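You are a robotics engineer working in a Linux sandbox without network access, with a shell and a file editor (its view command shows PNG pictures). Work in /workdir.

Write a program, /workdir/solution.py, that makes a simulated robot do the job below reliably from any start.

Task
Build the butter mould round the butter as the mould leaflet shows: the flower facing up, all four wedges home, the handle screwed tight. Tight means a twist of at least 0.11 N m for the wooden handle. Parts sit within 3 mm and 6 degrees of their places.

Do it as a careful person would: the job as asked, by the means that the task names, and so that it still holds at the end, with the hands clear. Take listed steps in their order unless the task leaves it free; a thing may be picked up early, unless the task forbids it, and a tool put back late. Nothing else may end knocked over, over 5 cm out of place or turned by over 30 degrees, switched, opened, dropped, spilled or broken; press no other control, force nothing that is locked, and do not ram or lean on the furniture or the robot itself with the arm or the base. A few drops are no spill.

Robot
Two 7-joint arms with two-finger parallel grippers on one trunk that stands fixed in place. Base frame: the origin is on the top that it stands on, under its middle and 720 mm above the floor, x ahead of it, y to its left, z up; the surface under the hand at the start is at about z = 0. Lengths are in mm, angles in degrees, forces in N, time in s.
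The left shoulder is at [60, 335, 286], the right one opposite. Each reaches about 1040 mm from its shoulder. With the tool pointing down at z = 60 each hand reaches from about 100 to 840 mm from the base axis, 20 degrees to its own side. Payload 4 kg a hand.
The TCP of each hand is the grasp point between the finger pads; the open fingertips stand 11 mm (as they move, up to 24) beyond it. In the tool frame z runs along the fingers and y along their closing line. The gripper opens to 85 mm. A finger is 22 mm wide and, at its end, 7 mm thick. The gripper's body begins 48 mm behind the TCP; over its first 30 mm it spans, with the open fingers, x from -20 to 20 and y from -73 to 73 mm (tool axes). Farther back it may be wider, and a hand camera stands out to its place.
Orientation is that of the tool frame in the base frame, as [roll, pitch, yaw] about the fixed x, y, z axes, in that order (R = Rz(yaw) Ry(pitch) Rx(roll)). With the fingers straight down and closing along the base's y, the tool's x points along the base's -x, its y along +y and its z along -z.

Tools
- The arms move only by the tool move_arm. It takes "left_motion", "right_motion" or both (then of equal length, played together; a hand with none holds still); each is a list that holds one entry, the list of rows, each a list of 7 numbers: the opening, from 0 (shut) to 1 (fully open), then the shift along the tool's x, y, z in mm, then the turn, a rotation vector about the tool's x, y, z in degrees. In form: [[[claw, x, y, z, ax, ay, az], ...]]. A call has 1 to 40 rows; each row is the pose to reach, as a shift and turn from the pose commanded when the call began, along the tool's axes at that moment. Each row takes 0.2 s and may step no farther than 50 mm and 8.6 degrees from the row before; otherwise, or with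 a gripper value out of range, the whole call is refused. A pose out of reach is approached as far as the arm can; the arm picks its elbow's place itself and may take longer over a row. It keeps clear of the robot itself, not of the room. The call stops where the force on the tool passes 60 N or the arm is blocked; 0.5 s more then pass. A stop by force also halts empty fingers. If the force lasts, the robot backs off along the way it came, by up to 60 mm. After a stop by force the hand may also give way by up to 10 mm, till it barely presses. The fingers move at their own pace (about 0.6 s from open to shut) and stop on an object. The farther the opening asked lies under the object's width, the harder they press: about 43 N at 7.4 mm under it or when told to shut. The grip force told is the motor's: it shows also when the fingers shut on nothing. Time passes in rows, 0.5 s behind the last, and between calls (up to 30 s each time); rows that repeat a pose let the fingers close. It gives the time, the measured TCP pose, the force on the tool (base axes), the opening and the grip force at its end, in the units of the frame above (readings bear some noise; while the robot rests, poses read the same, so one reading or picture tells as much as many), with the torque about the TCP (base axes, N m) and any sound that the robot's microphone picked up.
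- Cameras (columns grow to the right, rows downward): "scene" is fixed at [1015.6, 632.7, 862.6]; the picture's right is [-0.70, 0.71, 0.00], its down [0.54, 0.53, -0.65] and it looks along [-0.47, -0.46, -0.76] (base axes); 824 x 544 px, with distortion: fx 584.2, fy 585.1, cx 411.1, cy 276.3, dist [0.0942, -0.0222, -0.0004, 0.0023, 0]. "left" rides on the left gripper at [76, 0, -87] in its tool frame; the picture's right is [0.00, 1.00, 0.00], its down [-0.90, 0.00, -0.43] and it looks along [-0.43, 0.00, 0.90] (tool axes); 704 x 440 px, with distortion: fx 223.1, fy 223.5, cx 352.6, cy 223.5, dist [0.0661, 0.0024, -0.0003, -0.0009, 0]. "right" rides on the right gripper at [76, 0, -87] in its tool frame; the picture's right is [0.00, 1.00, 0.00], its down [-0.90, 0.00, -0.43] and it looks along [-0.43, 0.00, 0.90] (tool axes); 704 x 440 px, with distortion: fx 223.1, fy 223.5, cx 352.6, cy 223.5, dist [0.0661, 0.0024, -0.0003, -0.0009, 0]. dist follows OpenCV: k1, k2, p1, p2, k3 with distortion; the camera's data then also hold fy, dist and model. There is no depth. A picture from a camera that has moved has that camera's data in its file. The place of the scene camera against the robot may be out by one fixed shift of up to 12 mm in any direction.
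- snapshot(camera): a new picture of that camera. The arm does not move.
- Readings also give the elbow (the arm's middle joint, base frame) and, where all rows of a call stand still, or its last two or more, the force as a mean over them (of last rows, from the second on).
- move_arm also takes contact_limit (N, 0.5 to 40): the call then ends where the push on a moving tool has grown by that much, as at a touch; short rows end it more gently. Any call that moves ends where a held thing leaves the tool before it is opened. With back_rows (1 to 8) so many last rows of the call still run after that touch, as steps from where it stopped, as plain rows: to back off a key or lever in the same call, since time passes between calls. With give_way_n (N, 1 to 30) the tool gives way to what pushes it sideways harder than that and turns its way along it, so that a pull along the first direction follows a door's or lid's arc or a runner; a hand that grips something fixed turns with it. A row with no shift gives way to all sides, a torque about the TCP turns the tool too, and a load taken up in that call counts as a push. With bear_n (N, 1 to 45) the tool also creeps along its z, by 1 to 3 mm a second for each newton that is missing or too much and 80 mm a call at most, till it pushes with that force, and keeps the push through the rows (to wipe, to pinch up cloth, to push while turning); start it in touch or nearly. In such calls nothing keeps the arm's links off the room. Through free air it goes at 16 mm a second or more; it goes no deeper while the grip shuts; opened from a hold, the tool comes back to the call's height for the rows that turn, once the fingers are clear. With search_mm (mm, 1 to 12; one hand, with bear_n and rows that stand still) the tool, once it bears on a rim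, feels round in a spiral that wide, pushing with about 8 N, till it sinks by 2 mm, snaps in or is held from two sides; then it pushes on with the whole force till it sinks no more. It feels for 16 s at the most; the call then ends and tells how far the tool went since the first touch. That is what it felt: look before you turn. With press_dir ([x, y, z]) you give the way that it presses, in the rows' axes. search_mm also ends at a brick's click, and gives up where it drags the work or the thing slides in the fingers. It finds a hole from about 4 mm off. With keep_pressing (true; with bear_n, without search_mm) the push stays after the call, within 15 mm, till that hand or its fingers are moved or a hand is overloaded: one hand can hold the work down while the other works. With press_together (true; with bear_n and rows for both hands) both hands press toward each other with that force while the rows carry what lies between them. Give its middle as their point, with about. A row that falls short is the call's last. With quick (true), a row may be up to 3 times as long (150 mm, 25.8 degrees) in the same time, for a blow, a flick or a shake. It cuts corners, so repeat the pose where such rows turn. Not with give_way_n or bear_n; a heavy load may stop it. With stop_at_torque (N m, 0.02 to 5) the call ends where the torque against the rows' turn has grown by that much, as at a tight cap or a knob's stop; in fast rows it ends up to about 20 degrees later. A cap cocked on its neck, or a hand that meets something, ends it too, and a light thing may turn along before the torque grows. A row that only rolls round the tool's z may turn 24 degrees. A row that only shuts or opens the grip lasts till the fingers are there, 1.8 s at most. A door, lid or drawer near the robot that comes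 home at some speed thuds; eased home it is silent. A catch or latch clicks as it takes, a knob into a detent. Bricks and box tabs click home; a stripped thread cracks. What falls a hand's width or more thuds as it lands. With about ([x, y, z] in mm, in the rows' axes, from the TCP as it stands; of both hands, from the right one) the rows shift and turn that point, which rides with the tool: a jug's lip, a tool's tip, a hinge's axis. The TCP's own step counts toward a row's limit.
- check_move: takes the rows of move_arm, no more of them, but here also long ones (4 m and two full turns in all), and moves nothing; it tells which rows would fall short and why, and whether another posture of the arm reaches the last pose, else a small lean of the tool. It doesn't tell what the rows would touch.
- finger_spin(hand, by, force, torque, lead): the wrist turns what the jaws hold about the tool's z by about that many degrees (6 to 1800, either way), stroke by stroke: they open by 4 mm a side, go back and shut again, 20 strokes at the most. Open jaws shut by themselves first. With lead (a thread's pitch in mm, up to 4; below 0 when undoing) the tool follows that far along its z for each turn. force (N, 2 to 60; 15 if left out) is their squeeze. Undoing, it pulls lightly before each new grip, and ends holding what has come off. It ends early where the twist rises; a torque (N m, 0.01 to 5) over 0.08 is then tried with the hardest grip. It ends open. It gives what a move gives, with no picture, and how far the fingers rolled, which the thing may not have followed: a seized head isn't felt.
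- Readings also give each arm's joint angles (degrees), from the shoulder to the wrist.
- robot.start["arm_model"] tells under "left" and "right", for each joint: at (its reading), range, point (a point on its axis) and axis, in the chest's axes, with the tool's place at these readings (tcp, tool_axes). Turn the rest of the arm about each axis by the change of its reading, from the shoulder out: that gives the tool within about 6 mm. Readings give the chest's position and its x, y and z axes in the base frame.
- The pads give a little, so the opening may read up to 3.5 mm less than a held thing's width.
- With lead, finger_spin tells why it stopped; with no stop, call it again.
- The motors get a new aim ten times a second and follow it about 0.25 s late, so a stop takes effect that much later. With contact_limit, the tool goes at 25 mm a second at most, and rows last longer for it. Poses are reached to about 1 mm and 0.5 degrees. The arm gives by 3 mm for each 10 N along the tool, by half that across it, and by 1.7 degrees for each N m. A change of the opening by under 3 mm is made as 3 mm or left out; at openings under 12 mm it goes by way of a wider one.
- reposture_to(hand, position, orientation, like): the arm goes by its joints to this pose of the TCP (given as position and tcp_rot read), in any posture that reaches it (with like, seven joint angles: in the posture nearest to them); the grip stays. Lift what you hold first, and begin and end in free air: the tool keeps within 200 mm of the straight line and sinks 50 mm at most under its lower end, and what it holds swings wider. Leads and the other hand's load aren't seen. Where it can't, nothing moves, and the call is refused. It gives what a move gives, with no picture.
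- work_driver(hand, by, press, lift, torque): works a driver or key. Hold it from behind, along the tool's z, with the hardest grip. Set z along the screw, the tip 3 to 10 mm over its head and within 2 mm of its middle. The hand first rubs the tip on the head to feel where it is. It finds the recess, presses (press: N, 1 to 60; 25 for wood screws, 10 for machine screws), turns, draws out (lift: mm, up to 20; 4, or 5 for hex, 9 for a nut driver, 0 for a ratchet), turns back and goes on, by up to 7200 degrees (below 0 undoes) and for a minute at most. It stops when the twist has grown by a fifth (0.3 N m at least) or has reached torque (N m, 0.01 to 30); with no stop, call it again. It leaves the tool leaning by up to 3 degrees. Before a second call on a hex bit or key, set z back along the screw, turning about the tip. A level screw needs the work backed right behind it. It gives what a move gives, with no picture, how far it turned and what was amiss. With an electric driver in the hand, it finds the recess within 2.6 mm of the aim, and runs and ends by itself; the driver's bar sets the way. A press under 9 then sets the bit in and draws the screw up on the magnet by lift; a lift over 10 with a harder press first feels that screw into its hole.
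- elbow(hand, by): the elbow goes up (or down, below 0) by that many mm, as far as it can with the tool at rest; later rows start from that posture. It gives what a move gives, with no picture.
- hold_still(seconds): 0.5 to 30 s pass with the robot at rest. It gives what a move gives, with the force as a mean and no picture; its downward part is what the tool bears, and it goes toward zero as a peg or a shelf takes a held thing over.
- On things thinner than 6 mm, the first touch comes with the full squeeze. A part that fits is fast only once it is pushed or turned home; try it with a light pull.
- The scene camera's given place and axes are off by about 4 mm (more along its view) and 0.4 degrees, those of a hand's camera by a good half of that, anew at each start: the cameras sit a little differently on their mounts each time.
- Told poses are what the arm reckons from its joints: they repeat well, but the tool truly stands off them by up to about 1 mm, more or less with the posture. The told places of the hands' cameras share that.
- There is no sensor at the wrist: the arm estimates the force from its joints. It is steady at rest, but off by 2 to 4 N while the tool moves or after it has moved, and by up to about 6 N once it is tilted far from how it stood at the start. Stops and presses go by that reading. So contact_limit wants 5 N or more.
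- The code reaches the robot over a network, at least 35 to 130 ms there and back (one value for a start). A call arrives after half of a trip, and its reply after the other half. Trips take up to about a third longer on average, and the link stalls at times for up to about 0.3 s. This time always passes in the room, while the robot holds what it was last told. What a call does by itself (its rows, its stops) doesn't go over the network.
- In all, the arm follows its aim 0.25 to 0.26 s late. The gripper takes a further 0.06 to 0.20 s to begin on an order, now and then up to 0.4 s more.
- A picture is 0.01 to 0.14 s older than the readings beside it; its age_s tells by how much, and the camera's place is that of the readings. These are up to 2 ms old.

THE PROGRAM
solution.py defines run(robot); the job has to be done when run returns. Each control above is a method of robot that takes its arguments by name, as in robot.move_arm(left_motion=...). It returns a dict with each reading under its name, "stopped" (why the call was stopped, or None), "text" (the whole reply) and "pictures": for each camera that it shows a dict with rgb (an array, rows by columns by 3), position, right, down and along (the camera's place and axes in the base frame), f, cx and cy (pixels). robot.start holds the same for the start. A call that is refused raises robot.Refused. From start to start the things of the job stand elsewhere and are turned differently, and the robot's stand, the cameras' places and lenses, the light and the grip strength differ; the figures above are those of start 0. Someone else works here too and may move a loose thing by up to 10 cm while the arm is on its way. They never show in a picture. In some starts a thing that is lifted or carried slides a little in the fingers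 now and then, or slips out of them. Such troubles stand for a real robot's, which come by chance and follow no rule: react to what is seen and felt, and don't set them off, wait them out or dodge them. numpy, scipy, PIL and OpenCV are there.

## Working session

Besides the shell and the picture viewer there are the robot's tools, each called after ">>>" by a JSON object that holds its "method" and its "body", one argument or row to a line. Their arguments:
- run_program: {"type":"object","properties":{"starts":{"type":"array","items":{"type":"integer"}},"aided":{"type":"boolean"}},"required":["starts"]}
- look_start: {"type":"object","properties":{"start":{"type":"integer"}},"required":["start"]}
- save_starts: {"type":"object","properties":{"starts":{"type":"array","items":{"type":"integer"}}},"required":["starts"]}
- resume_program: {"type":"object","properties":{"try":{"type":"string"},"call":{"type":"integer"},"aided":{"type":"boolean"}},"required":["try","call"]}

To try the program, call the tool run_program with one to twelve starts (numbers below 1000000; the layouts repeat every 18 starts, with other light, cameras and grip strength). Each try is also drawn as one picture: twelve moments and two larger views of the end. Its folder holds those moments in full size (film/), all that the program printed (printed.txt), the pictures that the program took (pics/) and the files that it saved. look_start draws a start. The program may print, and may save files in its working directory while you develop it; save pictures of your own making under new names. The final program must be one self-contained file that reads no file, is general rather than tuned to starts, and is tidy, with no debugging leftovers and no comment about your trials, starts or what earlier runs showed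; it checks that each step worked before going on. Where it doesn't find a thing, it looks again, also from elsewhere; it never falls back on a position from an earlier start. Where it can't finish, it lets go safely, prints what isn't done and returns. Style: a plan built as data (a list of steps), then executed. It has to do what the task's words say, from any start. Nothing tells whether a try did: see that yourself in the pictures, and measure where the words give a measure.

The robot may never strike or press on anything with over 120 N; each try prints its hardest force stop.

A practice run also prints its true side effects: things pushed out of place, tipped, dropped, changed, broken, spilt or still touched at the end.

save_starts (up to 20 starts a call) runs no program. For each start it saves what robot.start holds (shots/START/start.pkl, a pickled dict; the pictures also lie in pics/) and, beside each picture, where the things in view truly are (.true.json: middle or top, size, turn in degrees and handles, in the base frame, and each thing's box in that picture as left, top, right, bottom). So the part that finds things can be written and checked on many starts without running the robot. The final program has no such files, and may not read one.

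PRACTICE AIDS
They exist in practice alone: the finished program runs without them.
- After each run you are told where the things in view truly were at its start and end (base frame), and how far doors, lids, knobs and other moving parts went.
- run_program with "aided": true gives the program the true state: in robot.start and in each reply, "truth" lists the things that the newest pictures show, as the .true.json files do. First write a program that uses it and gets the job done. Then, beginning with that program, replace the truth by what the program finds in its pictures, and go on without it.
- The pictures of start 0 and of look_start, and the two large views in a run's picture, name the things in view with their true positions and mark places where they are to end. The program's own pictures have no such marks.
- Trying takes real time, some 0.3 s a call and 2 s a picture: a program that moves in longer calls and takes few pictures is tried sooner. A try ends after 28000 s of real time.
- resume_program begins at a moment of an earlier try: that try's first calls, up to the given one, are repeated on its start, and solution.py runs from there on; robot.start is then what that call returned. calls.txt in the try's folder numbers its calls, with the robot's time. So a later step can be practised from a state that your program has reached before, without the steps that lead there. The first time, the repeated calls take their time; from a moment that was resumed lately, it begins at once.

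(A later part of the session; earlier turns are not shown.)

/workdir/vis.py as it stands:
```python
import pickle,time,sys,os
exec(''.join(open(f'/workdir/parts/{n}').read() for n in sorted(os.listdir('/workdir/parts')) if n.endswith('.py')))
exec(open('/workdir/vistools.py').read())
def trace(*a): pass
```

```bash
cd /workdir && cat parts/a_geometry.py parts/g_plan.py
```

```text
"""Builds the butter mould round the butter, with the left arm and its hand camera.

Things are found by matching their edges to models of their shapes. Poses are 4 x 4
matrices in the robot's base frame; lengths are in mm, angles in degrees.
"""
import copy
import functools
import itertools
from dataclasses import dataclass, field

import cv2
import numpy as np
from numpy.linalg import inv, norm
from scipy.spatial import ConvexHull
from scipy.spatial.transform import Rotation


# ---------------------------------------------------------------- poses

def frame(x=0.0, y=0.0, z=0.0, roll=0.0, pitch=0.0, yaw=0.0):
    pose = np.eye(4)
    pose[:3, :3] = Rotation.from_euler("xyz", [roll, pitch, yaw], degrees=True).as_matrix()
    pose[:3, 3] = x, y, z
    return pose


def from_change(change):
    """The pose (or poses) for a shift and a rotation vector, given as six numbers."""
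    change = np.asarray(change, float)
    pose = np.zeros(change.shape[:-1] + (4, 4))
    pose[..., :3, :3] = Rotation.from_rotvec(change[..., 3:], degrees=True).as_matrix()
    pose[..., :3, 3] = change[..., :3]
    pose[..., 3, 3] = 1
    return pose


def change_between(first, second):
    """The shift and rotation vector that lead from first to second, in first's axes."""
    step = inv(first) @ second
    return np.r_[step[:3, 3], Rotation.from_matrix(step[:3, :3]).as_rotvec(degrees=True)]


def carry(pose, points):
    return points @ pose[:3, :3].T + pose[:3, 3]


def raised(pose, height):
    return frame(z=height) @ pose


def unit(vectors):
    return vectors / np.maximum(norm(vectors, axis=-1, keepdims=True), 1e-9)


def wrapped(angle):
    return (angle + 180) % 360 - 180


def bearing(vector):
    return np.degrees(np.arctan2(vector[1], vector[0]))


def angle_between(first, second):
    return np.degrees(np.arccos(np.clip(unit(first) @ unit(second), -1, 1)))


UP = np.array([0.0, 0.0, 1.0])
HALF_TURN = frame(yaw=180)


# ---------------------------------------------------------------- shapes

def box(xs, ys, zs):
    return np.array(list(itertools.product(xs, ys, zs)), float)


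def both(half):
    return (-half, half)


def ring(radius, z, count=24, x=0.0, y=0.0):
    angles = np.arange(count) * 2 * np.pi / count
    return np.c_[x + radius * np.cos(angles), y + radius * np.sin(angles), np.full(count, z)]


def lathe(*profile):
    return np.vstack([ring(radius, z) for radius, z in profile])


def rounded_box(half_x, half_y, height, radius):
    ball = np.vstack([ring(radius * np.cos(a), radius * np.sin(a), 16)
                      for a in np.radians(np.arange(-90, 91, 22.5))]).round(6)
    corners = np.where(ball > 0, [half_x - radius, half_y - radius, height - radius],
                       [radius - half_x, radius - half_y, radius])
    return np.vstack([(corners + ball) * [i, j, 1] for i in (-1, 1) for j in (-1, 1)])


def rectangle(xs, ys, z):
    return np.array([[xs[0], ys[0], z], [xs[1], ys[0], z], [xs[1], ys[1], z], [xs[0], ys[1], z]], float)


class Shape:
    """Convex pieces with outlines drawn on them, cut into short stretches of edge; its probes lie on them and inside."""

    def __init__(self, pieces, marks=(), colour=None, spacing=4.0):
        self.colour = colour
        self.pieces, edges = [], []
        for points in pieces:
            hull = ConvexHull(points)
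            self.pieces.append(np.unique(hull.equations.round(5), axis=0))
            for i, j in zip(*np.nonzero(hull.neighbors > np.arange(len(hull.neighbors))[:, None])):
                normals = hull.equations[[i, hull.neighbors[i, j]], :3]
                bend = angle_between(*normals)
                if bend > 0.5:
                    edges.append((*points[np.delete(hull.simplices[i], j)], *normals, bend > 50))
        for outline in marks:
            edges += [(a, b, UP, UP, True) for a, b in zip(outline, np.roll(outline, -1, 0))]
        stretches = []
        for a, b, first, second, sharp in edges:
            count = max(1, round(norm(b - a) / spacing))
            stretches += [(a + (b - a) * (k + 0.5) / count, (b - a) / count, first, second, sharp)
                          for k in range(count) if norm(b - a) > 1.2]
        self.points, self.spans, self.normal_a, self.normal_b, self.sharp = map(np.array, zip(*stretches))
        corners = np.vstack(pieces)
        self.corners = corners[ConvexHull(corners).vertices]
        self.middle = (corners.min(0) + corners.max(0)) / 2
        self.radius = norm(corners - self.middle, axis=1).max()
        self.probes = np.vstack([self.points, *((piece[::len(piece) // 9 + 1] + piece.mean(0)) / 2 for piece in pieces)])

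    def entry(self, starts, ways, margin=0.0):
        """The share of each way at which it enters the shape (grown by margin); inf if never."""
        nearest = np.full(len(starts), np.inf)
        for planes in self.pieces:
            height = starts @ planes[:, :3].T + planes[:, 3] - margin
            rate = ways @ planes[:, :3].T
            crossing = -height / np.where(abs(rate) < 1e-9, 1e-9, rate)
            enters = np.where(rate <= -1e-9, crossing, 0).max(1).clip(0)
            leaves = np.where(rate > -1e-9, crossing, 1).min(1).clip(max=1)
            nearest = np.where(enters < leaves, np.minimum(nearest, enters), nearest)
        return nearest

    def distance(self, points):
        """About how far each point lies outside the shape."""
        return np.min([(points @ p[:, :3].T + p[:, 3]).max(1) for p in self.pieces], axis=0)

    def outline(self, eye):
        """Indices of the stretches that show as edges from a point in the shape's own frame."""
        ways = eye - self.points
        turning = (ways * self.normal_a).sum(1) * (ways * self.normal_b).sum(1) < 0
        chosen = np.flatnonzero(self.sharp | turning)
        return chosen[np.isinf(self.entry(self.points[chosen], ways[chosen], -0.2))]

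    def joined_by(self, parts):
        """This shape with others, each given with its pose, fixed to it."""
        whole, parts = copy.copy(self), [(self, np.eye(4)), *parts]
        whole.pieces = [planes @ inv(pose) for shape, pose in parts for planes in shape.pieces]
        whole.points = np.vstack([carry(pose, shape.points) for shape, pose in parts])
        whole.sharp = np.concatenate([shape.sharp for shape, _ in parts])
        whole.spans, whole.normal_a, whole.normal_b = np.concatenate(
            [np.array([shape.spans, shape.normal_a, shape.normal_b]) @ pose[:3, :3].T for shape, pose in parts], 1)
        return whole


# Colours: redness, yellowness and brightness against the table's, each with its spread.
PALE = ((-0.03, 0.03, 0.25), (0.12, 0.14, 0.45))
RUDDY = ((0.14, 0.13, -0.05), (0.05, 0.16, 0.45))
DARK = ((0.05, -0.20, -0.72), (0.12, 0.20, 0.28))
YELLOW = ((-0.14, 0.16, 0.42), (0.08, 0.14, 0.35))
ANY = ((0.0, 0.0, 0.0), (9.0, 9.0, 9.0))
WHITE = ((-0.16, -0.28, 0.35), (0.08, 0.09, 0.40))


def flower_marks(z):
    petals = [ring(3.9, z, 8, x, y) for x, y, _ in ring(11.4, 0, 8)]
    leaves = [[(19.7, 0), (31, 3.6), (43, 0), (31, -3.6)],
              [(19.7, 0), (30.3, 13.7), (44, 15.6)], [(19.7, 0), (30.3, -13.7), (44, -15.6)]]
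    return [ring(4.5, z, 8), *petals,
            *(np.array([(s * x, y, z) for x, y in leaf]) for leaf in leaves for s in (-1, 1))]


def tenon(s):
    return np.vstack([box((s * 27, s * 63), both(8), (26.5, 50.5)), box((s * 67,), both(5.5), (29, 48))])


def window(x, y):
    return rectangle((x - 9.2, x + 9.2), (19.3, 45.7), y)[:, [0, 2, 1]]


RAIL_HOLES = [(105, y) for y in (-69, -23, 23, 69)]

# Each shape stands on z = 0 as it does in the mould, and is gripped across its y.
SHAPES = {
    "base": Shape([box(both(90), both(100), (0, 30))],
                  [rectangle(both(28.8), (y - 8.8, y + 8.8), 30) for y in both(60)], RUDDY),
    "end": Shape([box(both(28), both(8), (0, 71)), tenon(-1), tenon(1)],
                 [rectangle((x - 5.8, x + 5.8), both(4), 50.5) for x in both(50)], PALE),
    "side": Shape([box(both(88), both(8), (0, 65))],
                  [window(x, y) for x in both(60) for y in both(8)], RUDDY),
    "plate": Shape([box(both(50.8), both(26.8), (0, 16))], flower_marks(16), PALE),
    "butter": Shape([rounded_box(49.7, 26, 38, 3)], [], YELLOW),
    "lid": Shape([box(both(50.8), both(26.9), (0, 14.6)), lathe((13, 13), (13, 28.3)),
                  lathe((5, 27), (5, 39.8), (3.1, 42.8))], [ring(3.1, 42.8, 8)], PALE),
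    "wedge": Shape([box(both(4.3), both(7.7), (30.3, 70.1)),
                    np.vstack([box(both(4.5), both(3.4), (6.8, 31.3)), box(both(1.3), both(3.2), (0,))])],
                   [], DARK, 3.0),
    "handle": Shape([lathe((13, 0), (13, 16.5)),
                     lathe((13, 15.6), (16.9, 24), (17.9, 33), (17.5, 42), (15, 48.5), (6.5, 52))],
                    [ring(5.2, 0, 10), ring(15, 48.5)], RUDDY),
    "rack": Shape([box(both(125), both(125), (0, 10)), box((93, 117), both(90), (9, 42))],
                  [ring(6, 42, 8, x, y) for x, y in RAIL_HOLES], ANY, 8.0),
    "board": Shape([box(both(110), both(125), (0, 10))], [], ANY, 8.0),
    "leaflet": Shape([np.vstack([box((92, 97), both(210), (0,)), box((-49,), both(210), (265,))])],
                     [np.array([(92.6, y, 8), (-44.6, y, 257)]) for y in both(200)], WHITE, 12.0),
}


def fingertip(opening):
    """How far the fingertips stand beyond the TCP at this opening."""
    return np.sqrt(57.15 ** 2 - (opening / 2 - 4.9) ** 2) - 32.6


@functools.cache
def gripper_shape(opening):
    """The gripper with its camera and wrist, in the tool frame."""
    half, tip = opening / 2, fingertip(opening)
    finger = [box(both(11), (half, half + 7), (tip - 37.5, tip)),
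              np.vstack([box(both(7.5), (half + 3, half + 11), (tip - 4,)),
                         box(both(7.5), (half + 3, half + 16), (tip - 18, tip - 40))]),
              np.vstack([box(both(13), (half, half + 18), (tip - 36,)), box(both(10), (half + 35,), (tip - 44, tip - 56)),
                         box(both(20), (half,), (tip - 52,)), box(both(20), (6,), (-75,)),
                         box(both(14), (68,), (-62, -78))])]
    body = [lathe((22, -48), (41, -70), (41, -100)), lathe((57, -97), (57, -330)),
            box((40, 104), both(26), (-125, -96)), box((0, 90), both(48), (-200, -140))]
    return Shape([piece * [1, s, 1] for piece in finger for s in (-1, 1)] + body, spacing=7.0)


# ---------------------------------------------------------------- the plan

@dataclass(eq=False)
class Step:
    name: str
    kind: str
    seat: np.ndarray                    # in the frame of the base
    entry: float = 0                    # how far above its seat the part first meets others
    begin: object = Worker.sink
    finish: tuple = (Worker.release,)
    play: tuple = (3, 3, 3, 6)          # how far from its seat, and how tilted, the part is once begun
    host: str = "end"                   # the kind of part whose play the seat shares


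PLAN = [
    Step("left end", "end", frame(0, 60, 24), 6, play=(3, 3, 2, 2.5), host=None),
    Step("right end", "end", frame(0, -60, 24), 6, play=(3, 3, 2, 2.5), host=None),
    Step("flower plate", "plate", frame(0, 0, 30, yaw=-90), 65),
    Step("butter", "butter", frame(0, 0, 46, yaw=-90), 49),
    Step("near side", "side", frame(-36, 0, 30, yaw=-90), 0, Worker.hang_on_tenons, (Worker.push_home,), (3, 38, 3, 6)),
    Step("far side", "side", frame(36, 0, 30, yaw=-90), 0, Worker.hang_on_tenons, (Worker.push_home,), (3, 38, 3, 6)),
    Step("far left wedge", "wedge", frame(50.4, 60, 44.5), 30),
    Step("far right wedge", "wedge", frame(50.4, -60, 44.5), 30),
    Step("near left wedge", "wedge", frame(-50.4, 60, 44.5, yaw=180), 30),
    Step("near right wedge", "wedge", frame(-50.4, -60, 44.5, yaw=180), 30),
    Step("lid", "lid", frame(0, 0, 84, yaw=-90), 11),
    Step("handle", "handle", frame(0, 0, 114), 13, Worker.sink, (Worker.screw_tight, Worker.close_up), (3, 3, 10, 6), "lid"),
]


def run(robot):
    worker = Worker(robot, PLAN)
    try:
        worker.work()
    except Exception as error:
        print(f"The work was broken off: {error!r}.")
    worker.withdraw()
    left = [step.name for step in worker.open_steps()]
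    print(f"Not done: {', '.join(left)}." if left else "The mould is built.")
```

```bash
cd /workdir && cat dev_tail.py; cat lg.py; cat sf.py
```

```text
# ================================================================ development harness
import warnings; warnings.simplefilter("ignore")
exec(open('/workdir/vistools.py').read())
import os, traceback, json
DEV = json.load(open('/workdir/dev.json'))
LOG = open('log.txt', 'w', buffering=1)
RES = open('residuals.txt', 'w', buffering=1)
STATE = dict(n=0, truth=[], k=0, t=0, worker=None)

def fmt(a):
    if isinstance(a, np.ndarray): return str(desc(a) if a.shape == (4, 4) else a)
    if isinstance(a, Thing): return f"{a.kind}{desc(a.pose)}" + (f" terr={terr(a.kind, a.pose, STATE['truth']):.1f}" if STATE['truth'] else '')
    if isinstance(a, Fit): return f"q={a.quality:.2f} l={100*a.latest:.0f} n={a.count} {desc(a.pose)}"
    if isinstance(a, float): return f"{a:.2f}"
    return str(a)

def trace(tag, *args):
    views = next((a for a in args if isinstance(a, list)), None)
    extra = ''
    if views:
        thing = next(a for a in args if isinstance(a, Thing)); found = next(a for a in args if isinstance(a, Fit))
        STATE['k'] += 1; os.makedirs('fits', exist_ok=True)
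        w = STATE['worker']
        pickle.dump(dict(tag=tag, kind=thing.kind, prior=thing.pose, pose=found.pose, views=[v.tag for v in views],
                         cameras=[v.camera for v in views], others=[(t.kind, t.pose) for t in w.bench.things if t is not thing]),
                    open(f"fits/{STATE['k']:03d}.pkl", 'wb'))
        extra = f" fit#{STATE['k']}"
    print(f"  {tag}:", *(fmt(a) for a in args if not isinstance(a, list)), extra, file=LOG)

class Recorder:
    def __init__(s, robot): s.r = robot; s.start = robot.start; s.Refused = robot.Refused; STATE['truth'] = robot.start.get('truth') or []
    def __getattr__(s, name):
        def call(**k):
            STATE['n'] += 1
            r = getattr(s.r, name)(**k)
            if r.get('truth'):
                STATE['recent'] = STATE.get('recent', [])[-3:] + [r['truth']]; STATE['truth'] = sum(STATE['recent'], [])
            opts = {a: b for a, b in k.items() if not a.endswith('motion')}
            if 'left_position' in r:
                rows = k.get('left_motion', [[]])[0]
                now = frame(*r['left_position'], *r['left_tcp_rot'])
                if rows and 'pose' in STATE: print(STATE['n'], int(bool(r['stopped'])), norm(rows[-1][1:4]), *(now - STATE['pose'] @ from_change(rows[-1][1:]))[:3, 3].round(2), file=RES)
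                STATE['pose'] = now
                print(f"#{STATE['n']} t={r['t']} {name[:4]} {len(rows)} {opts or ''} p={r['left_position']} r={r['left_tcp_rot']} F={r['left_ft_force']} w={r['left_gripper_width']} g={r['left_grasp_force']} j7={r['left_joint angles'][6]},{wrist_angle(now):.0f},sag={286 + raised_elbow(now)[0][2] - r['left_elbow'][2]:.0f},j={np.round(r['left_joint angles'][:6]).astype(int).tolist()}".replace(', ', ' '),
                      r['stopped'] or '', *(l for l in r['text'].split('\n') if not l.startswith(('left_', 'right_', 'chest', 't:', 'left joints', 'right joints', 'truth')) and l.strip() and l.strip() != r['stopped']), file=LOG)
            return r
        return call

_look = Hand.look
def look(self):
    v = _look(self); v.tag = STATE['n']; os.makedirs('views', exist_ok=True)
    pic = dict(v.picture); pic['rgb'] = cv2.imencode('.png', pic['rgb'][..., ::-1], [cv2.IMWRITE_PNG_COMPRESSION, 1])[1]
    pickle.dump(dict(pic=pic, tool=v.tool, camera=v.camera, width=self.width, truth=STATE['truth']), open(f"views/{v.tag:03d}.pkl", 'wb'))
    print(f"#{v.tag} look", file=LOG)
    return v
Hand.look = look

def pack(t): return dict(t.__dict__, seated=next((i for i, st in enumerate(PLAN) if st is t.seated), None))
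def unpack(t): return Thing(**dict(t, seated=None if t['seated'] is None else PLAN[t['seated']]))
def dump_state(w, name, **more):
    pickle.dump(dict(things=[pack(t) for t in w.bench.things], lost=[pack(t) for t in w.bench.lost], colour=w.bench.table_colour, err=w.hand.camera_error,
                     opening=w.hand.opening, aim=w.hand.aim, n=STATE['n'], surveys=w.surveys, setbacks=w.setbacks, **more), open(f'{name}.pkl', 'wb'))

class Enough(BaseException): pass

_init, _perform, _recover, _ready, _line_up, _run, _hunt = Worker.__init__, Worker.perform, Worker.recover, Hand.make_ready, Worker.line_up, run, Worker.search
def init(w, robot, plan):
    _init(w, robot, plan); STATE['worker'] = w
    if DEV.get('pick'):
        DEV['drops'] = np.random.default_rng(int(robot.start['left_position'][0] * 10) + DEV.get('seed', 0)).choice(DEV.get('among', range(12)), DEV['pick'], replace=False).tolist()
        print('drops', sorted(DEV['drops']))
    if DEV.get('resume'):
        d = pickle.load(open(DEV['resume'], 'rb')); STATE['n'] = d['n']
        w.bench.things = [unpack(t) for t in d['things']]; w.bench.lost = [unpack(t) for t in d['lost']]; w.bench.table_colour = d['colour']
        w.hand.camera_error, w.hand.opening, w.hand.aim, w.surveys, w.setbacks = d['err'], d['opening'], d['aim'], d['surveys'], d['setbacks']
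        allthings = w.bench.things + w.bench.lost
        w.base, = [t for t in allthings if t.kind == 'base']
        if 'doubt' in d:
            w.held = None if d['held'] is None else allthings[d['held']]; w.grip, w.taken_from = d['grip'], d['taken']
            STATE['pending'] = Setback('resumed', None if d['doubt'] is None else allthings[d['doubt']])
def ready(h):
    if not DEV.get('resume'): _ready(h)
def perform(w, step):
    if STATE.get('pending'): raise STATE.pop('pending')
    index = PLAN.index(step)
    if STATE['n'] > 2: w.hand.send(np.zeros((1, 6))); dump_state(w, f"state{STATE['n']}")
    print(f"=== step {index} {step.name} (resume at call {STATE['n']}) cpu {time.process_time():.0f}", file=LOG)
    if index >= DEV.get('until', 99): raise Enough
    _perform(w, step)
def recover(w, setback):
    a = w.bench.things + w.bench.lost
    w.hand.send(np.zeros((1, 6)))
    dump_state(w, f"state{STATE['n']}", held=a.index(w.held) if w.held else None, doubt=a.index(setback.thing) if setback.thing else None, grip=w.grip, taken=w.taken_from)
    print(f"  SETBACK {setback} (resume at call {STATE['n']}) cpu {time.process_time():.0f}", file=LOG)
    if w.setbacks > DEV.get('patience', 99): raise Enough
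    _recover(w, setback)
_draw = Worker.draw_out
def draw(w, *a):
    STATE["draws"] = STATE.get("draws", 0) + 1
    if STATE["draws"] > DEV.get("draws", 4): raise Enough
    _draw(w, *a)
Worker.draw_out = draw
def hunt(w, views, area, *a):
    b = w.bench; t0 = time.process_time(); n = STATE['n']
    if not any(is_within(t.middle, area) for t in b.lost): return
    os.makedirs('hunts', exist_ok=True)
    pickle.dump(dict(views=[v.tag for v in views], cameras=[v.camera for v in views], area=area, things=[pack(t) for t in b.things], lost=[pack(t) for t in b.lost], colour=b.table_colour, args=a), open(f"hunts/{n}_{len(a)}.pkl", 'wb'))
    _hunt(w, views, area, *a)
    print(f"  hunted#{n} {time.process_time() - t0:.0f}s, lost:", b.lost_kinds(), file=LOG)
def drop_on_way(w, goal):
    rng = np.random.default_rng(int(abs(w.hand.pose[0, 3]) * 1000) + DEV.get('seed', 0))
    def dropping(*legs, **o):
        poses = []
        for goal, stride in legs: poses += between(poses[-1] if poses else w.hand.aim, goal, stride)
        k = max(2, int(len(poses) * rng.uniform(*DEV.get('share', (0.15, 0.9))))); poses = poses[:k][:38]
        while norm(change_between(w.hand.aim, poses[-1])[3:]) > 160: poses.pop()
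        rows = [[w.hand.opening / 85, *map(float, change_between(w.hand.aim, p))] for p in poses]
        o = min(1, (w.hand.width + 14) / 85)
        for r in rows[-2:]: r[0] = o
        rows.append(list(rows[-1]))
        w.hand.note(w.hand.robot.move_arm(left_motion=[rows])); w.hand.set_opening(85 * o); w.hand.set_opening(0)
        return True
    w.hand.move = dropping
    try: w.travel(goal)
    finally: del w.hand.move
def chance(w):
    if STATE.get('chances', 0) < DEV.get('most', 0) and w.held.kind in DEV.get('kinds', HABITS) and np.random.default_rng(STATE['n'] + DEV.get('seed', 0)).random() < DEV.get('odds', 0):
        STATE['chances'] = STATE.get('chances', 0) + 1
        return True
def line_up(w, step, far, near):
    index = PLAN.index(step)
    if index in DEV.get('drops', ()) and index not in STATE.setdefault('dropped', set()) or chance(w):
        STATE.setdefault('dropped', set()).add(index); drop_on_way(w, w.seat_of(step) @ far @ inv(w.grip))
    return _line_up(w, step, far, near)
_set_down = Worker.set_down
def set_down(w, pose, hover=42):
    if chance(w): drop_on_way(w, raised(pose, hover) @ inv(w.grip))
    _set_down(w, pose, hover)
Worker.set_down = set_down
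Worker.__init__, Worker.perform, Worker.recover, Hand.make_ready, Worker.line_up, Worker.search = init, perform, recover, ready, line_up, hunt

_work = Worker.work
def work(w):
    try: _work(w)
    except Exception:
        traceback.print_exc(file=LOG); raise
Worker.work = work

def run(robot):
    robot = Recorder(robot); t0 = time.process_time()
    try:
        try: _run(robot)
        except Enough: pass
        if DEV.get('extra'): exec(open(DEV['extra']).read(), dict(globals(), w=STATE['worker'], robot=robot))
    except Exception:
        traceback.print_exc(file=LOG); print(traceback.format_exc()[-300:])
    print('cpu', round(time.process_time() - t0), 'calls', STATE['n'])
import sys,re
# compact view of a log: lg.py dir from_step to_step [-q]
d=sys.argv[1]; a=int(sys.argv[2]) if len(sys.argv)>2 else -1; b=int(sys.argv[3]) if len(sys.argv)>3 and sys.argv[3][0]!='-' else a
quiet='-q' in sys.argv
cur=-1
for l in open(f'/workdir/runs/{d}/log.txt'):
    l=l.rstrip()
    m=re.match(r'=== step (\d+)',l)
    if m: cur=int(m.group(1))
    if not a<=cur<=b or l.endswith(' look') or ' hold 0' in l: continue
    l=re.sub(r'stopped in row (\d+) \(left hand\): the force on the tool changed by as much as was asked.*',r'TOUCH@\1',l)
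    l=l.replace("'contact_limit'",'cl').replace(', ',' ')
    l=l if "-j" in sys.argv else re.sub(r" j7=\S+j=\[.*?\]","",l); l=re.sub(r' t=\S+','',l); l=re.sub(r'\s+',' ',l).replace('[ ','[').replace(' ]',']')
    if l.startswith('#'):
        plain=re.search(r'g=\S+ ?$',l)
        if quiet and plain and ('{' not in l or 'cl: 8' in l): continue
        l=re.sub(r' r=\[.*?\]','',l)
    else:
        l=re.sub(r'(\w+)\[[^\]]*\]( terr=\S+)? q=',r'\1\2 q=',l)
        l=re.sub(r'(\.\d)\d',r'\1',l) if 'q=' not in l else re.sub(r'(?<!q=0)(\.\d)\d',r'\1',l)
    print(l[:330])
# sf.py dir [-c3] [-f] [-sWxH] items: N = fit overlay, vN = plain view
from vis import *
d=sys.argv[1]; cols=3; full=False; size=(460,300); ims=[]
for a in sys.argv[2:]:
    if a.startswith('-c'): cols=int(a[2:])
    elif a=='-f': full=True
    elif a.startswith('-s'): size=tuple(map(int,a[2:].split('x')))
    elif '_start' in a: d=a
    elif a[0]=='v': ims.append(overlay(getview(d,int(a[1:])),[],size=size,full=True))
    else:
        f=getfit(d,int(a)); ims+=[overlay(v,[(f['shape'],f['pose'])],f['solids'],size,full) for v in f['V']]
sheet(ims,'v/h.png',cols)
```

```bash
cd /workdir && cat parts/b_vision.py parts/c_arm.py
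```

```text
# ---------------------------------------------------------------- pictures

def edge_field(image, blur):
    """Each pixel's edge direction as cos and sin of its double angle, faint edges counting less."""
    smooth = cv2.GaussianBlur(np.log(image + 25), (0, 0), 0.7)
    gx, gy = (cv2.Sobel(smooth, -1, i, 1 - i, scale=1 / 8) for i in (1, 0))
    xx, yy, xy = (cv2.GaussianBlur((a * b).sum(2), (0, 0), blur) for a, b in ((gx, gx), (gy, gy), (gx, gy)))
    return np.dstack([xx - yy, 2 * xy]) / (xx + yy + 0.04 ** 2)[..., None]


def hues(rgb):
    """Redness, yellowness and brightness, the first two made fairly proof against shade."""
    red, green, blue = np.moveaxis(np.log(rgb + 1), -1, 0)
    return np.stack([red - green + 0.15 * green, green - blue + 0.15 * green, green], -1)


def told_camera(picture):
    pose = frame(*picture["position"])
    axes = np.array([picture[name] for name in ("right", "down", "along")]).T
    pose[:3, :3] = Rotation.from_matrix(axes).as_matrix()
    return pose


class View:
    """A picture of the hand camera, with the places of camera and tool."""

    def __init__(self, picture, tool, camera, gripper):
        self.picture, self.tool, self.camera, self.gripper = picture, tool, camera, gripper
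        self.image = cv2.GaussianBlur(picture["rgb"].astype(np.float32), (0, 0), 0.6)
        self.field = edge_field(self.image, 1.3)
        self.free = self.free_of_gripper()

    def free_of_gripper(self):
        rows, columns = self.image.shape[:2]
        p = self.picture
        grid = np.dstack(np.meshgrid(np.arange(1.5, columns, 4), np.arange(1.5, rows, 4)))
        lens = np.array([[p["f"], 0, p["cx"]], [0, p["fy"], p["cy"]], [0, 0, 1]])
        flat = cv2.undistortPoints(grid.reshape(-1, 1, 2), lens, np.array(p["dist"], float)).reshape(-1, 2)
        eye = inv(self.tool) @ self.camera
        ways = np.c_[flat, np.ones(len(flat))] @ eye[:3, :3].T * 200
        free = np.isinf(self.gripper.entry(eye[:3, 3] + ways * 0.1, ways, 2.5)).reshape(grid.shape[:2])
        return cv2.resize(free.astype(np.float32), (columns, rows))

    def pixels(self, points):
        """Where points show; those far outside the picture get a place outside it."""
        p = self.picture
        local = (points - self.camera[:3, 3]) @ self.camera[:3, :3]
        x, y = np.moveaxis(local[..., :2] / np.maximum(local[..., 2:], 1e-3), -1, 0).clip(-2.5, 2.5)
        k1, k2, p1, p2, k3 = p["dist"]
        r = np.minimum(x * x + y * y, 4)
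        scale = 1 + r * (k1 + r * (k2 + r * k3))
        return np.stack([p["f"] * (x * scale + 2 * p1 * x * y + p2 * (r + 2 * x * x)) + p["cx"],
                         p["fy"] * (y * scale + 2 * p2 * x * y + p1 * (r + 2 * y * y)) + p["cy"]], -1)

    def read(self, layer, pixels, mode=cv2.INTER_LINEAR):
        grid = pixels.reshape(len(pixels), -1, 2).astype(np.float32)
        return cv2.remap(layer, grid, None, mode).reshape(pixels.shape[:-1] + layer.shape[2:])

    def visible(self, shape, pose, others):
        """The stretches of a shape's edges that this picture can show."""
        eye = self.camera[:3, 3]
        chosen = shape.outline(carry(inv(pose), eye))
        points = carry(pose, shape.points[chosen])
        pixels = self.pixels(points)
        inside = ((pixels > 8) & (pixels < np.array(self.image.shape[1::-1]) - 8)).all(1)
        chosen, points = chosen[inside], points[inside]
        for other, place, margin in [(self.gripper, self.tool, 0.6), *((*o, -0.3) for o in others)]:
            local = carry(inv(place), points)
            clear = np.isinf(other.entry(local, (carry(inv(place), eye) - local) * 0.85, margin))
            chosen, points = chosen[clear], points[clear]
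        return chosen

    def strips(self, shape, pose, chosen):
        """The middles, lengthwise vectors and normals of these stretches in the picture."""
        middle, half = shape.points[chosen], shape.spans[chosen] * 0.4
        start, end = (self.pixels(carry(pose, middle + s * half)) for s in (-1, 1))
        return (start + end) / 2, end - start, unit((end - start)[:, ::-1] * [-1, 1])

    def match(self, shape, pose, others, reach):
        """For each visible stretch: its point, its normal, and the offset and strength of the edge near it."""
        chosen = self.visible(shape, pose, others)
        middle, along, normal = self.strips(shape, pose, chosen)
        apart = middle[:, None] - middle
        across, beside = abs((apart * normal).sum(2)), abs((apart * unit(along)).sum(2))
        twins = (abs(normal @ normal.T) > 0.95) & (across > 0.4) & (across < 2) & (beside < norm(along, axis=1) * 0.7)
        keep = (norm(along, axis=1) > 1) & ~twins.any(0)
        if not keep.any():
            return np.zeros((0, 3)), np.zeros((0, 2)), np.zeros(0), np.zeros(0)
        chosen, middle, along, normal = chosen[keep], middle[keep], along[keep], normal[keep]
        offsets = np.arange(-reach - 1, reach + 1.01, 0.25)
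        grid = (middle[:, None, None] + along[:, None, None] * np.linspace(-0.5, 0.5, 5)[:, None, None]
                + normal[:, None, None] * offsets[:, None])
        profile = self.read(self.image, grid, cv2.INTER_CUBIC).mean(1)
        slope, offsets = norm(profile[:, 4:] - profile[:, :-4], axis=2), offsets[2:-2]
        peaks = (slope[:, 1:-1] >= slope[:, 2:]) & (slope[:, 1:-1] > slope[:, :-2])
        merit = peaks * np.sqrt(slope[:, 1:-1]) * np.exp(-0.5 * (offsets[1:-1] / reach) ** 2)
        rows, best = np.arange(len(chosen)), merit.argmax(1) + 1
        before, peak, after = (slope[rows, best + k] for k in (-1, 0, 1))
        offset = offsets[best] + (0.125 * (before - after) / np.minimum(before - 2 * peak + after, -1e-6)).clip(-0.25, 0.25)
        contrast = peak / (profile[rows, best + 2].mean(1) + 25)
        strength = np.clip((contrast - 0.02) / 0.08, 0, 1) * peaks.any(1)
        return shape.points[chosen], normal, offset, strength

    def leverage(self, points, normals, pose):
        """How far the points move along their normals in the picture as a pose shifts and turns."""
        rate = np.stack([((self.pixels(points + 0.05 * axis) - self.pixels(points - 0.05 * axis)) * normals).sum(1)
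                         for axis in pose[:3, :3].T], 1) / 0.1
        return np.c_[rate, np.radians(np.cross(carry(inv(pose), points), rate))]


# ---------------------------------------------------------------- fitting a shape to pictures

@dataclass
class Fit:
    """A pose, and the share of the shape's edges that were met: in all views, and in the last one."""
    pose: np.ndarray
    quality: float
    latest: float
    count: int


def robust_step(leverage, offset, strength, reach, gone, spread):
    """The change that best explains the offsets, given what has changed already and what may."""
    change = np.zeros(len(spread))
    for _ in range(4):
        weight = strength / (1 + ((offset - leverage @ change) / max(0.4, reach / 4)) ** 2) / 0.6 ** 2
        change = np.linalg.solve(leverage.T @ (leverage * weight[:, None]) + np.diag(spread ** -2.0),
                                 leverage.T @ (weight * offset) - gone / spread ** 2)
    return change


def upright_pivot(shape, pose):
    """Upright axes through the shape's middle."""
    lying = abs(pose[2, 0]) < 0.7
    return frame(*carry(pose, shape.middle), yaw=bearing(pose[:, 0] if lying else pose[:, 2]))


def sweep(shape, pose, pivot, limits, views, others):
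    """The merit and pivot that lay the shape's edges best on the pictures', within limits of shift and turn."""
    steps = [1.5] * 3 + [min(3.0, np.degrees(2 / shape.radius))] * 3
    axes = [np.linspace(-limit, limit, 2 * min(int(np.ceil(limit / step)), 10) + 1) for limit, step in zip(limits, steps)]
    changes = np.array(list(itertools.product(*axes)))
    pivots = pivot @ from_change(changes)
    poses, merit, count = pivots @ inv(pivot) @ pose, np.zeros(len(changes)), 10
    for view in views:
        chosen = view.visible(shape, pose, others)
        chosen = chosen[::len(chosen) // 90 + 1]
        if len(chosen):
            x, y = view.strips(shape, pose, chosen)[2].T
            points = shape.points[chosen] @ poses[:, :3, :3].transpose(0, 2, 1) + poses[:, None, :3, 3]
            found = view.read(view.field, view.pixels(points))
            merit += found[..., 0] @ (x * x - y * y) + found[..., 1] @ (2 * x * y)
            count += len(chosen)
    merit = merit / count - 0.02 * ((changes / np.maximum(limits, 1e-6)) ** 2).sum(1)
    return merit.max(), pivots[merit.argmax()]


def fit(shape, pose, spread, views, others=(), pivot=None, scan=None):
    """Refines a pose.

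    spread is how far it may be off, along and about the pivot's axes (upright, through the
    shape's middle, if none is given); scan holds the limits of a coarse search made first.
    """
    start = upright_pivot(shape, pose) if pivot is None else pivot
    place, spread = inv(start) @ pose, np.array(spread, float)
    pivot = start if scan is None else sweep(shape, pose, start, scan, views, others)[1]
    for reach in (3.5, 2.5, 1.8, 1.5, 1.5):
        found = []
        for view in views:
            points, normals, offset, strength = view.match(shape, pivot @ place, others, reach)
            found.append((view.leverage(carry(pivot @ place, points), normals, pivot), offset, strength))
        leverage, offset, strength = map(np.concatenate, zip(*found))
        change = robust_step(leverage, offset, strength, reach, change_between(start, pivot), spread)
        pivot = pivot @ from_change(change)
    hits = strength * np.exp(-0.5 * ((offset - leverage @ change) / 0.7) ** 2)
    latest = hits[len(hits) - len(found[-1][1]):]
    return Fit(pivot @ place, hits.sum() / (len(hits) + 5), latest.sum() / (len(latest) + 5), len(hits))


def unless_beaten(likely, other, lead):
    """The fit that was likelier beforehand, unless the other is better by this much."""
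    return other if other.quality > likely.quality + lead else likely


def calibrate(pose, views):
    """Fits the base and the camera's seat on the hand together; returns the fit and the seat's error."""
    shape, start = SHAPES["base"], pose
    spread, error = np.array([9, 9, 0.001, 0.02, 0.02, 3, 2.5, 2.5, 4, 0.3, 0.3, 0.3]), np.eye(4)
    for reach in (7, 5, 3, 2, 1.5, 1.5, 1.5):
        found = []
        for view in views:
            view.camera = told_camera(view.picture) @ error
            points, normals, offset, strength = view.match(shape, pose, (), reach)
            points = carry(pose, points)
            found.append((np.c_[view.leverage(points, normals, pose), -view.leverage(points, normals, view.camera)],
                          offset, strength))
        leverage, offset, strength = map(np.concatenate, zip(*found))
        gone = np.r_[change_between(start, pose), change_between(np.eye(4), error)]
        change = robust_step(leverage, offset, strength, reach, gone, spread)
        pose, error = pose @ from_change(change[:6]), error @ from_change(change[6:])
    return fit(shape, pose, spread[:6], views), error


# ---------------------------------------------------------------- searching the table

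def resting(shape, roll=0.0, pitch=0.0, yaw=0.0, lean=np.eye(4)):
    """The shape turned this way, with its middle over the origin and its lowest point at z = 0."""
    pose = lean @ frame(roll=roll, pitch=pitch, yaw=yaw) @ frame(*-shape.middle)
    return raised(pose, -carry(pose, shape.corners)[:, 2].min())


def top_points(shape, pose):
    """Points of a shape's upper surface, and points just outside it as seen from above."""
    corners = carry(pose, shape.corners)
    low, high = corners.min(0), corners.max(0)
    step = max(2.0, np.sqrt(np.prod((high - low)[:2]) / 60))
    grid = np.dstack(np.meshgrid(*(np.arange(a - 3 * step, b + 3 * step, step) for a, b in zip(low[:2], high[:2]))))
    starts = np.c_[grid.reshape(-1, 2), np.full(grid.size // 2, high[2] + 1)]
    depth = high[2] - low[2] + 2
    local, ways = carry(inv(pose), starts), np.tile(-pose[2, :3] * depth, (len(starts), 1))
    share = shape.entry(local, ways)
    inner = np.isfinite(shape.entry(local, ways, -1.5))
    outer = np.isinf(shape.entry(local, ways, 3)) & np.isfinite(shape.entry(local, ways, 3 + step))
    top = starts[inner] - UP * depth * share[inner, None]
    return top, np.c_[starts[outer, :2], np.full(outer.sum(), top[:, 2].mean())]


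def likeness(colours, colour):
    return np.exp(-0.5 * (((colours - colour[0]) / colour[1]) ** 2).sum(-1)).astype(np.float32)


class Map:
    """Pictures laid onto level planes over a stretch of the table, to search them for one shape."""

    def __init__(self, shape, views, area, table_colour):
        self.shape, self.views, self.table_colour = shape, views, table_colour
        self.cell = 1.5 if shape.radius < 45 else 2.0 if shape.radius < 120 else 3.0
        self.border = int((1.4 * shape.radius + 12) / self.cell)
        self.xs, self.ys = (np.arange(low, high, self.cell) for low, high in area)
        wide = [np.arange(-self.border, len(a) + self.border) * self.cell + a[0] for a in (self.xs, self.ys)]
        self.grid, self.levels = np.dstack(np.meshgrid(*wide)), {}

    def level(self, z):
        """Edge directions (two layers) and likeness to the shape's colour on the plane at height z."""
        z = 5 * round(z / 5)
        if z not in self.levels:
            points = np.dstack([self.grid, np.full(self.grid.shape[:2], z)])
            total, weights = 0, 0.15
            for view in self.views:
                pixels, ways = view.pixels(points), view.camera[:3, 3] - points
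                weight = cv2.erode(view.read(view.free, pixels), np.ones((5, 5)))
                weight *= (unit(ways)[..., 2].clip(0) ** 5).astype(np.float32)
                flat = view.read(view.image, pixels)
                colour = likeness(hues(flat) - self.table_colour, self.shape.colour)
                total = total + np.dstack([edge_field(flat, 0.9), colour]) * weight[..., None]
                weights = weights + weight
            layers = total / weights[..., None]
            layers[..., :2] -= cv2.GaussianBlur(layers[..., :2], (0, 0), 5)
            self.levels[z] = cv2.split(layers)
        return self.levels[z]

    def candidates(self, pose, yaws, count):
        """The likeliest (merit, pose) of the shape resting as in pose, at any place and these yaws."""
        shape = self.shape
        chosen = shape.outline(carry(inv(pose), UP * 5000))
        spans = unit(shape.spans[chosen] @ pose[:3, :3].T)
        level = np.flatnonzero(abs(spans[:, 2]) < 0.65)
        level = level[np.linspace(0, len(level) - 1, min(len(level), 70)).astype(int)]
        edges, headings = carry(pose, shape.points[chosen[level]]), bearing(spans[level].T)
        inner, outer = top_points(shape, pose)
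        best, best_yaw = np.full((len(self.ys), len(self.xs)), -9, np.float32), np.zeros((len(self.ys), len(self.xs)))
        for yaw in yaws:
            merit, double = np.zeros_like(best), np.radians(2 * (headings + yaw))
            for points, layer, weights in ((edges, 0, -np.cos(double)), (edges, 1, -np.sin(double)),
                                           (inner, 2, np.full(len(inner), 0.35)), (outer, 2, np.full(len(outer), -0.25))):
                cells = np.round(carry(frame(yaw=yaw), points)[:, :2] / self.cell).astype(int) + self.border
                for (i, j), z, weight in zip(cells, points[:, 2], weights / len(points)):
                    part = self.level(z)[layer][j:j + len(self.ys), i:i + len(self.xs)]
                    cv2.scaleAdd(part, weight, merit, merit)
            best_yaw[merit > best] = yaw
            best = np.maximum(best, merit)
        rows, columns = np.nonzero(best == cv2.dilate(best, np.ones((7, 7))))
        return [(best[j, i], frame(self.xs[i], self.ys[j], yaw=best_yaw[j, i]) @ pose)
                for j, i in sorted(zip(rows, columns), key=lambda cell: -best[cell])[:count]]


def colour_match(shape, pose, views, table_colour):
    """How much the top of a shape at this pose has the colour that it should have, in the light or in the shade round it."""
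    (inner, outer), totals, count = top_points(shape, pose), np.zeros(2), 1e-3
    for view in views:
        weight = view.read(view.free, view.pixels(inner)) * unit(view.camera[:3, 3] - inner)[:, 2].clip(0) ** 4
        top, beside = (hues(view.read(view.image, view.pixels(points))) - table_colour for points in (inner, outer))
        shade = min(np.median(beside[:, 2]), 0)
        totals += [weight @ likeness(top - [0, 0, dimming], shape.colour) for dimming in (0, shade)]
        count += weight.sum()
    return totals.max() / count


# ---------------------------------------------------------------- the arm

SHOULDER = np.array([60.0, 335.0, 286.0])
UPPER_ARM, FOREARM, HAND = 420.8, 314.4, 309.5
FULL_OPENING = 85.0
REST, REST_JOINTS = [480, 430, 350], [-14, 15, 0, 82, 0, 82, 13]
PARKING = np.array([450.0, -420.0, 300.0])      # of the right hand


class Setback(Exception):
    """Something did not go as planned; thing is the one whose place is now in doubt."""

    def __init__(self, message, thing=None):
        super().__init__(message)
        self.thing = thing


def downward(x, y, z, heading=0.0, lean=0.0):
    """The tool with its fingers down and its camera toward heading; lean tips the fingers that way."""
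    return frame(x, y, z, roll=180, pitch=-lean, yaw=heading)


def heading_of(tool):
    return wrapped(bearing(tool[:3, 1]) + 90)


def plumb(tool):
    return downward(*tool[:3, 3], heading_of(tool))


def wrist_angle(tool):
    """Where the last joint stands while the hand hangs plumb at this place and heading."""
    return wrapped(bearing(tool[:3, 3] - SHOULDER) - heading_of(tool))


def raised_elbow(tool):
    """The elbow and the wrist, from the shoulder, with the elbow as high as it can be."""
    wrist = tool[:3, 3] - HAND * tool[:3, 2] - SHOULDER
    way = unit(wrist)
    along = min((UPPER_ARM ** 2 - FOREARM ** 2 + wrist @ wrist) / (2 * norm(wrist)), UPPER_ARM)
    return along * way + np.sqrt(UPPER_ARM ** 2 - along ** 2) * unit(UP - way * way[2]), wrist


def is_too_far(tool):
    """Whether the arm would be nearly straight, or the upper arm too low to pass over the leaflet."""
    elbow, wrist = raised_elbow(tool)
    return norm(wrist) > 725 or elbow[2] < 0.43 * elbow[0]


def within_reach(tool):
    """The tool drawn toward the shoulder as far as is needed."""
    while is_too_far(tool) and norm(way := (SHOULDER - tool[:3, 3])[:2]) > 300:
        tool = frame(*4 * unit(way)) @ tool
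    return tool


def strain(tool):
    """How awkward a pose of the tool is; inf if a joint is at its end, or the camera or the elbow hangs low."""
    lean, turn = angle_between(tool[:3, 2], -UP), abs(wrist_angle(tool))
    if lean > 57 or tool[2, 0] < -0.66 or turn > 155 or is_too_far(tool):
        return np.inf
    elbow, wrist = raised_elbow(tool)
    hinge, bend = np.cross(wrist - elbow, tool[:3, 2]), angle_between(wrist - elbow, tool[:3, 2])
    if (min(norm(wrist), norm(wrist - 70 * tool[:3, 2])) < 256 or bend > 108
            or angle_between(hinge, np.cross(UP, wrist)) > 75 or angle_between(hinge, -tool[:3, 1]) > 158):
        return np.inf
    return (lean / 30) ** 2 + turn / 100 + (15 / bend) ** 2


def between(start, end, stride):
    """Poses from start to end, eased at both ends; the wrist turns the way that stays within its range."""
    first, last = (bearing(pose[:3, 3] - SHOULDER) - wrist_angle(pose) for pose in (start, end))
    leaning = frame(yaw=-first) @ start
    turn = np.r_[0, 0, 0, change_between(leaning, frame(yaw=-last) @ end)[3:]]
    shift = end[:3, 3] - start[:3, 3]
    count = int(max(norm(shift) / stride, (abs(last - first) + norm(turn)) / 7.5)) + 1
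    paces = np.r_[0.5, np.ones(count - 1), 0.5] if count > 1 else np.ones(1)
    poses = []
    for share in np.cumsum(paces) / paces.sum():
        poses.append(frame(yaw=first + share * (last - first)) @ leaning @ from_change(share * turn))
        poses[-1][:3, 3] = start[:3, 3] + share * shift
    return poses


class Hand:
    """The left arm with its gripper and camera."""

    def __init__(self, robot):
        self.robot, self.opening, self.camera_error = robot, FULL_OPENING, np.eye(4)
        self.note(robot.start)

    def note(self, reply):
        self.pose = self.aim = frame(*reply["left_position"], *reply["left_tcp_rot"])
        self.width, self.squeeze = reply["left_gripper_width"], reply["left_grasp_force"]
        self.elbow, self.joints, self.stopped = reply["left_elbow"], reply["left_joint angles"], reply.get("stopped")
        return reply

    def call(self, control, **arguments):
        try:
            return self.note(control(**arguments))
        except self.robot.Refused as refusal:
            raise Setback(f"a call was refused: {refusal}") from refusal

    def send(self, changes, **options):
        """Sends rows, and keeps track of the commanded pose from which the next ones will count."""
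        aim = self.aim @ from_change(changes[-1])
        rows = [[self.opening / FULL_OPENING, *map(float, change)] for change in changes]
        self.call(self.robot.move_arm, left_motion=[rows], **options)
        error = change_between(aim, self.pose)
        if not self.stopped and norm(error) < 4:
            self.aim = aim @ from_change(error * 0.3 * np.any(changes))

    def make_ready(self):
        """Parks the right arm beside the work and straightens the left one."""
        reply = self.call(self.robot.elbow, hand="right", by=150)
        shift = carry(inv(frame(*reply["right_position"], *reply["right_tcp_rot"])), PARKING)
        rows = [[1.0, *map(float, share * shift), 0, 0, 0] for share in np.linspace(0, 1, 14)[1:]]
        self.call(self.robot.move_arm, right_motion=[rows])
        self.straighten()

    def straighten(self):
        """Goes up high and brings the joints into the middle of their ranges."""
        self.move((within_reach(raised(self.aim, REST[2] - self.aim[2, 3])), 30))
        self.call(self.robot.reposture_to, hand="left", position=REST, orientation=[180, 0, 0], like=REST_JOINTS)

    def is_contorted(self):
        return max(map(abs, self.joints[0:5:2])) > 105

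    def move(self, *legs, **options):
        """Follows legs of (pose, mm a row) and comes to rest; returns whether it got there."""
        poses = []
        for goal, stride in legs:
            poses += between(poses[-1] if poses else self.aim, goal, stride)
        while poses:
            changes, lean = [], 0
            while poses and len(changes) < 39 and (not changes or norm(changes[-1][3:]) < 160 and lean < 20):
                lean = angle_between(self.aim[:3, 2], poses[0][:3, 2])
                changes.append(change_between(self.aim, poses.pop(0)))
            goal = self.aim @ from_change(changes[-1])
            self.send(changes + changes[-1:], **options)
            if self.stopped or norm(change_between(goal, self.pose)) > 10:
                return False
            if lean > 10:
                self.raise_elbow()
        return True

    def raise_elbow(self):
        """Keeps the upper arm well above the table; turns of the hand make the elbow sag."""
        sag = float(SHOULDER[2] + raised_elbow(self.pose)[0][2] - self.elbow[2])
        if sag > 15:
            self.call(self.robot.elbow, hand="left", by=sag - 2)

    def set_opening(self, opening):
        self.opening = float(np.clip(opening, 0, FULL_OPENING))
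        self.send(np.zeros((1, 6)))

    def spin(self, by, **options):
        self.call(self.robot.finger_spin, hand="left", by=by, **options)
        self.opening = self.width

    def felt_squeeze(self):
        """The grip force as a mean of three readings."""
        readings = []
        for _ in range(3):
            self.send(np.zeros((1, 6)))
            readings.append(self.squeeze)
        return np.mean(readings)

    def holds_something(self):
        return self.width > 3 and self.squeeze > 0.7

    def look(self):
        picture = self.robot.snapshot(camera="left")["pictures"]["left"]
        return View(picture, self.pose, told_camera(picture) @ self.camera_error, gripper_shape(self.width))
```

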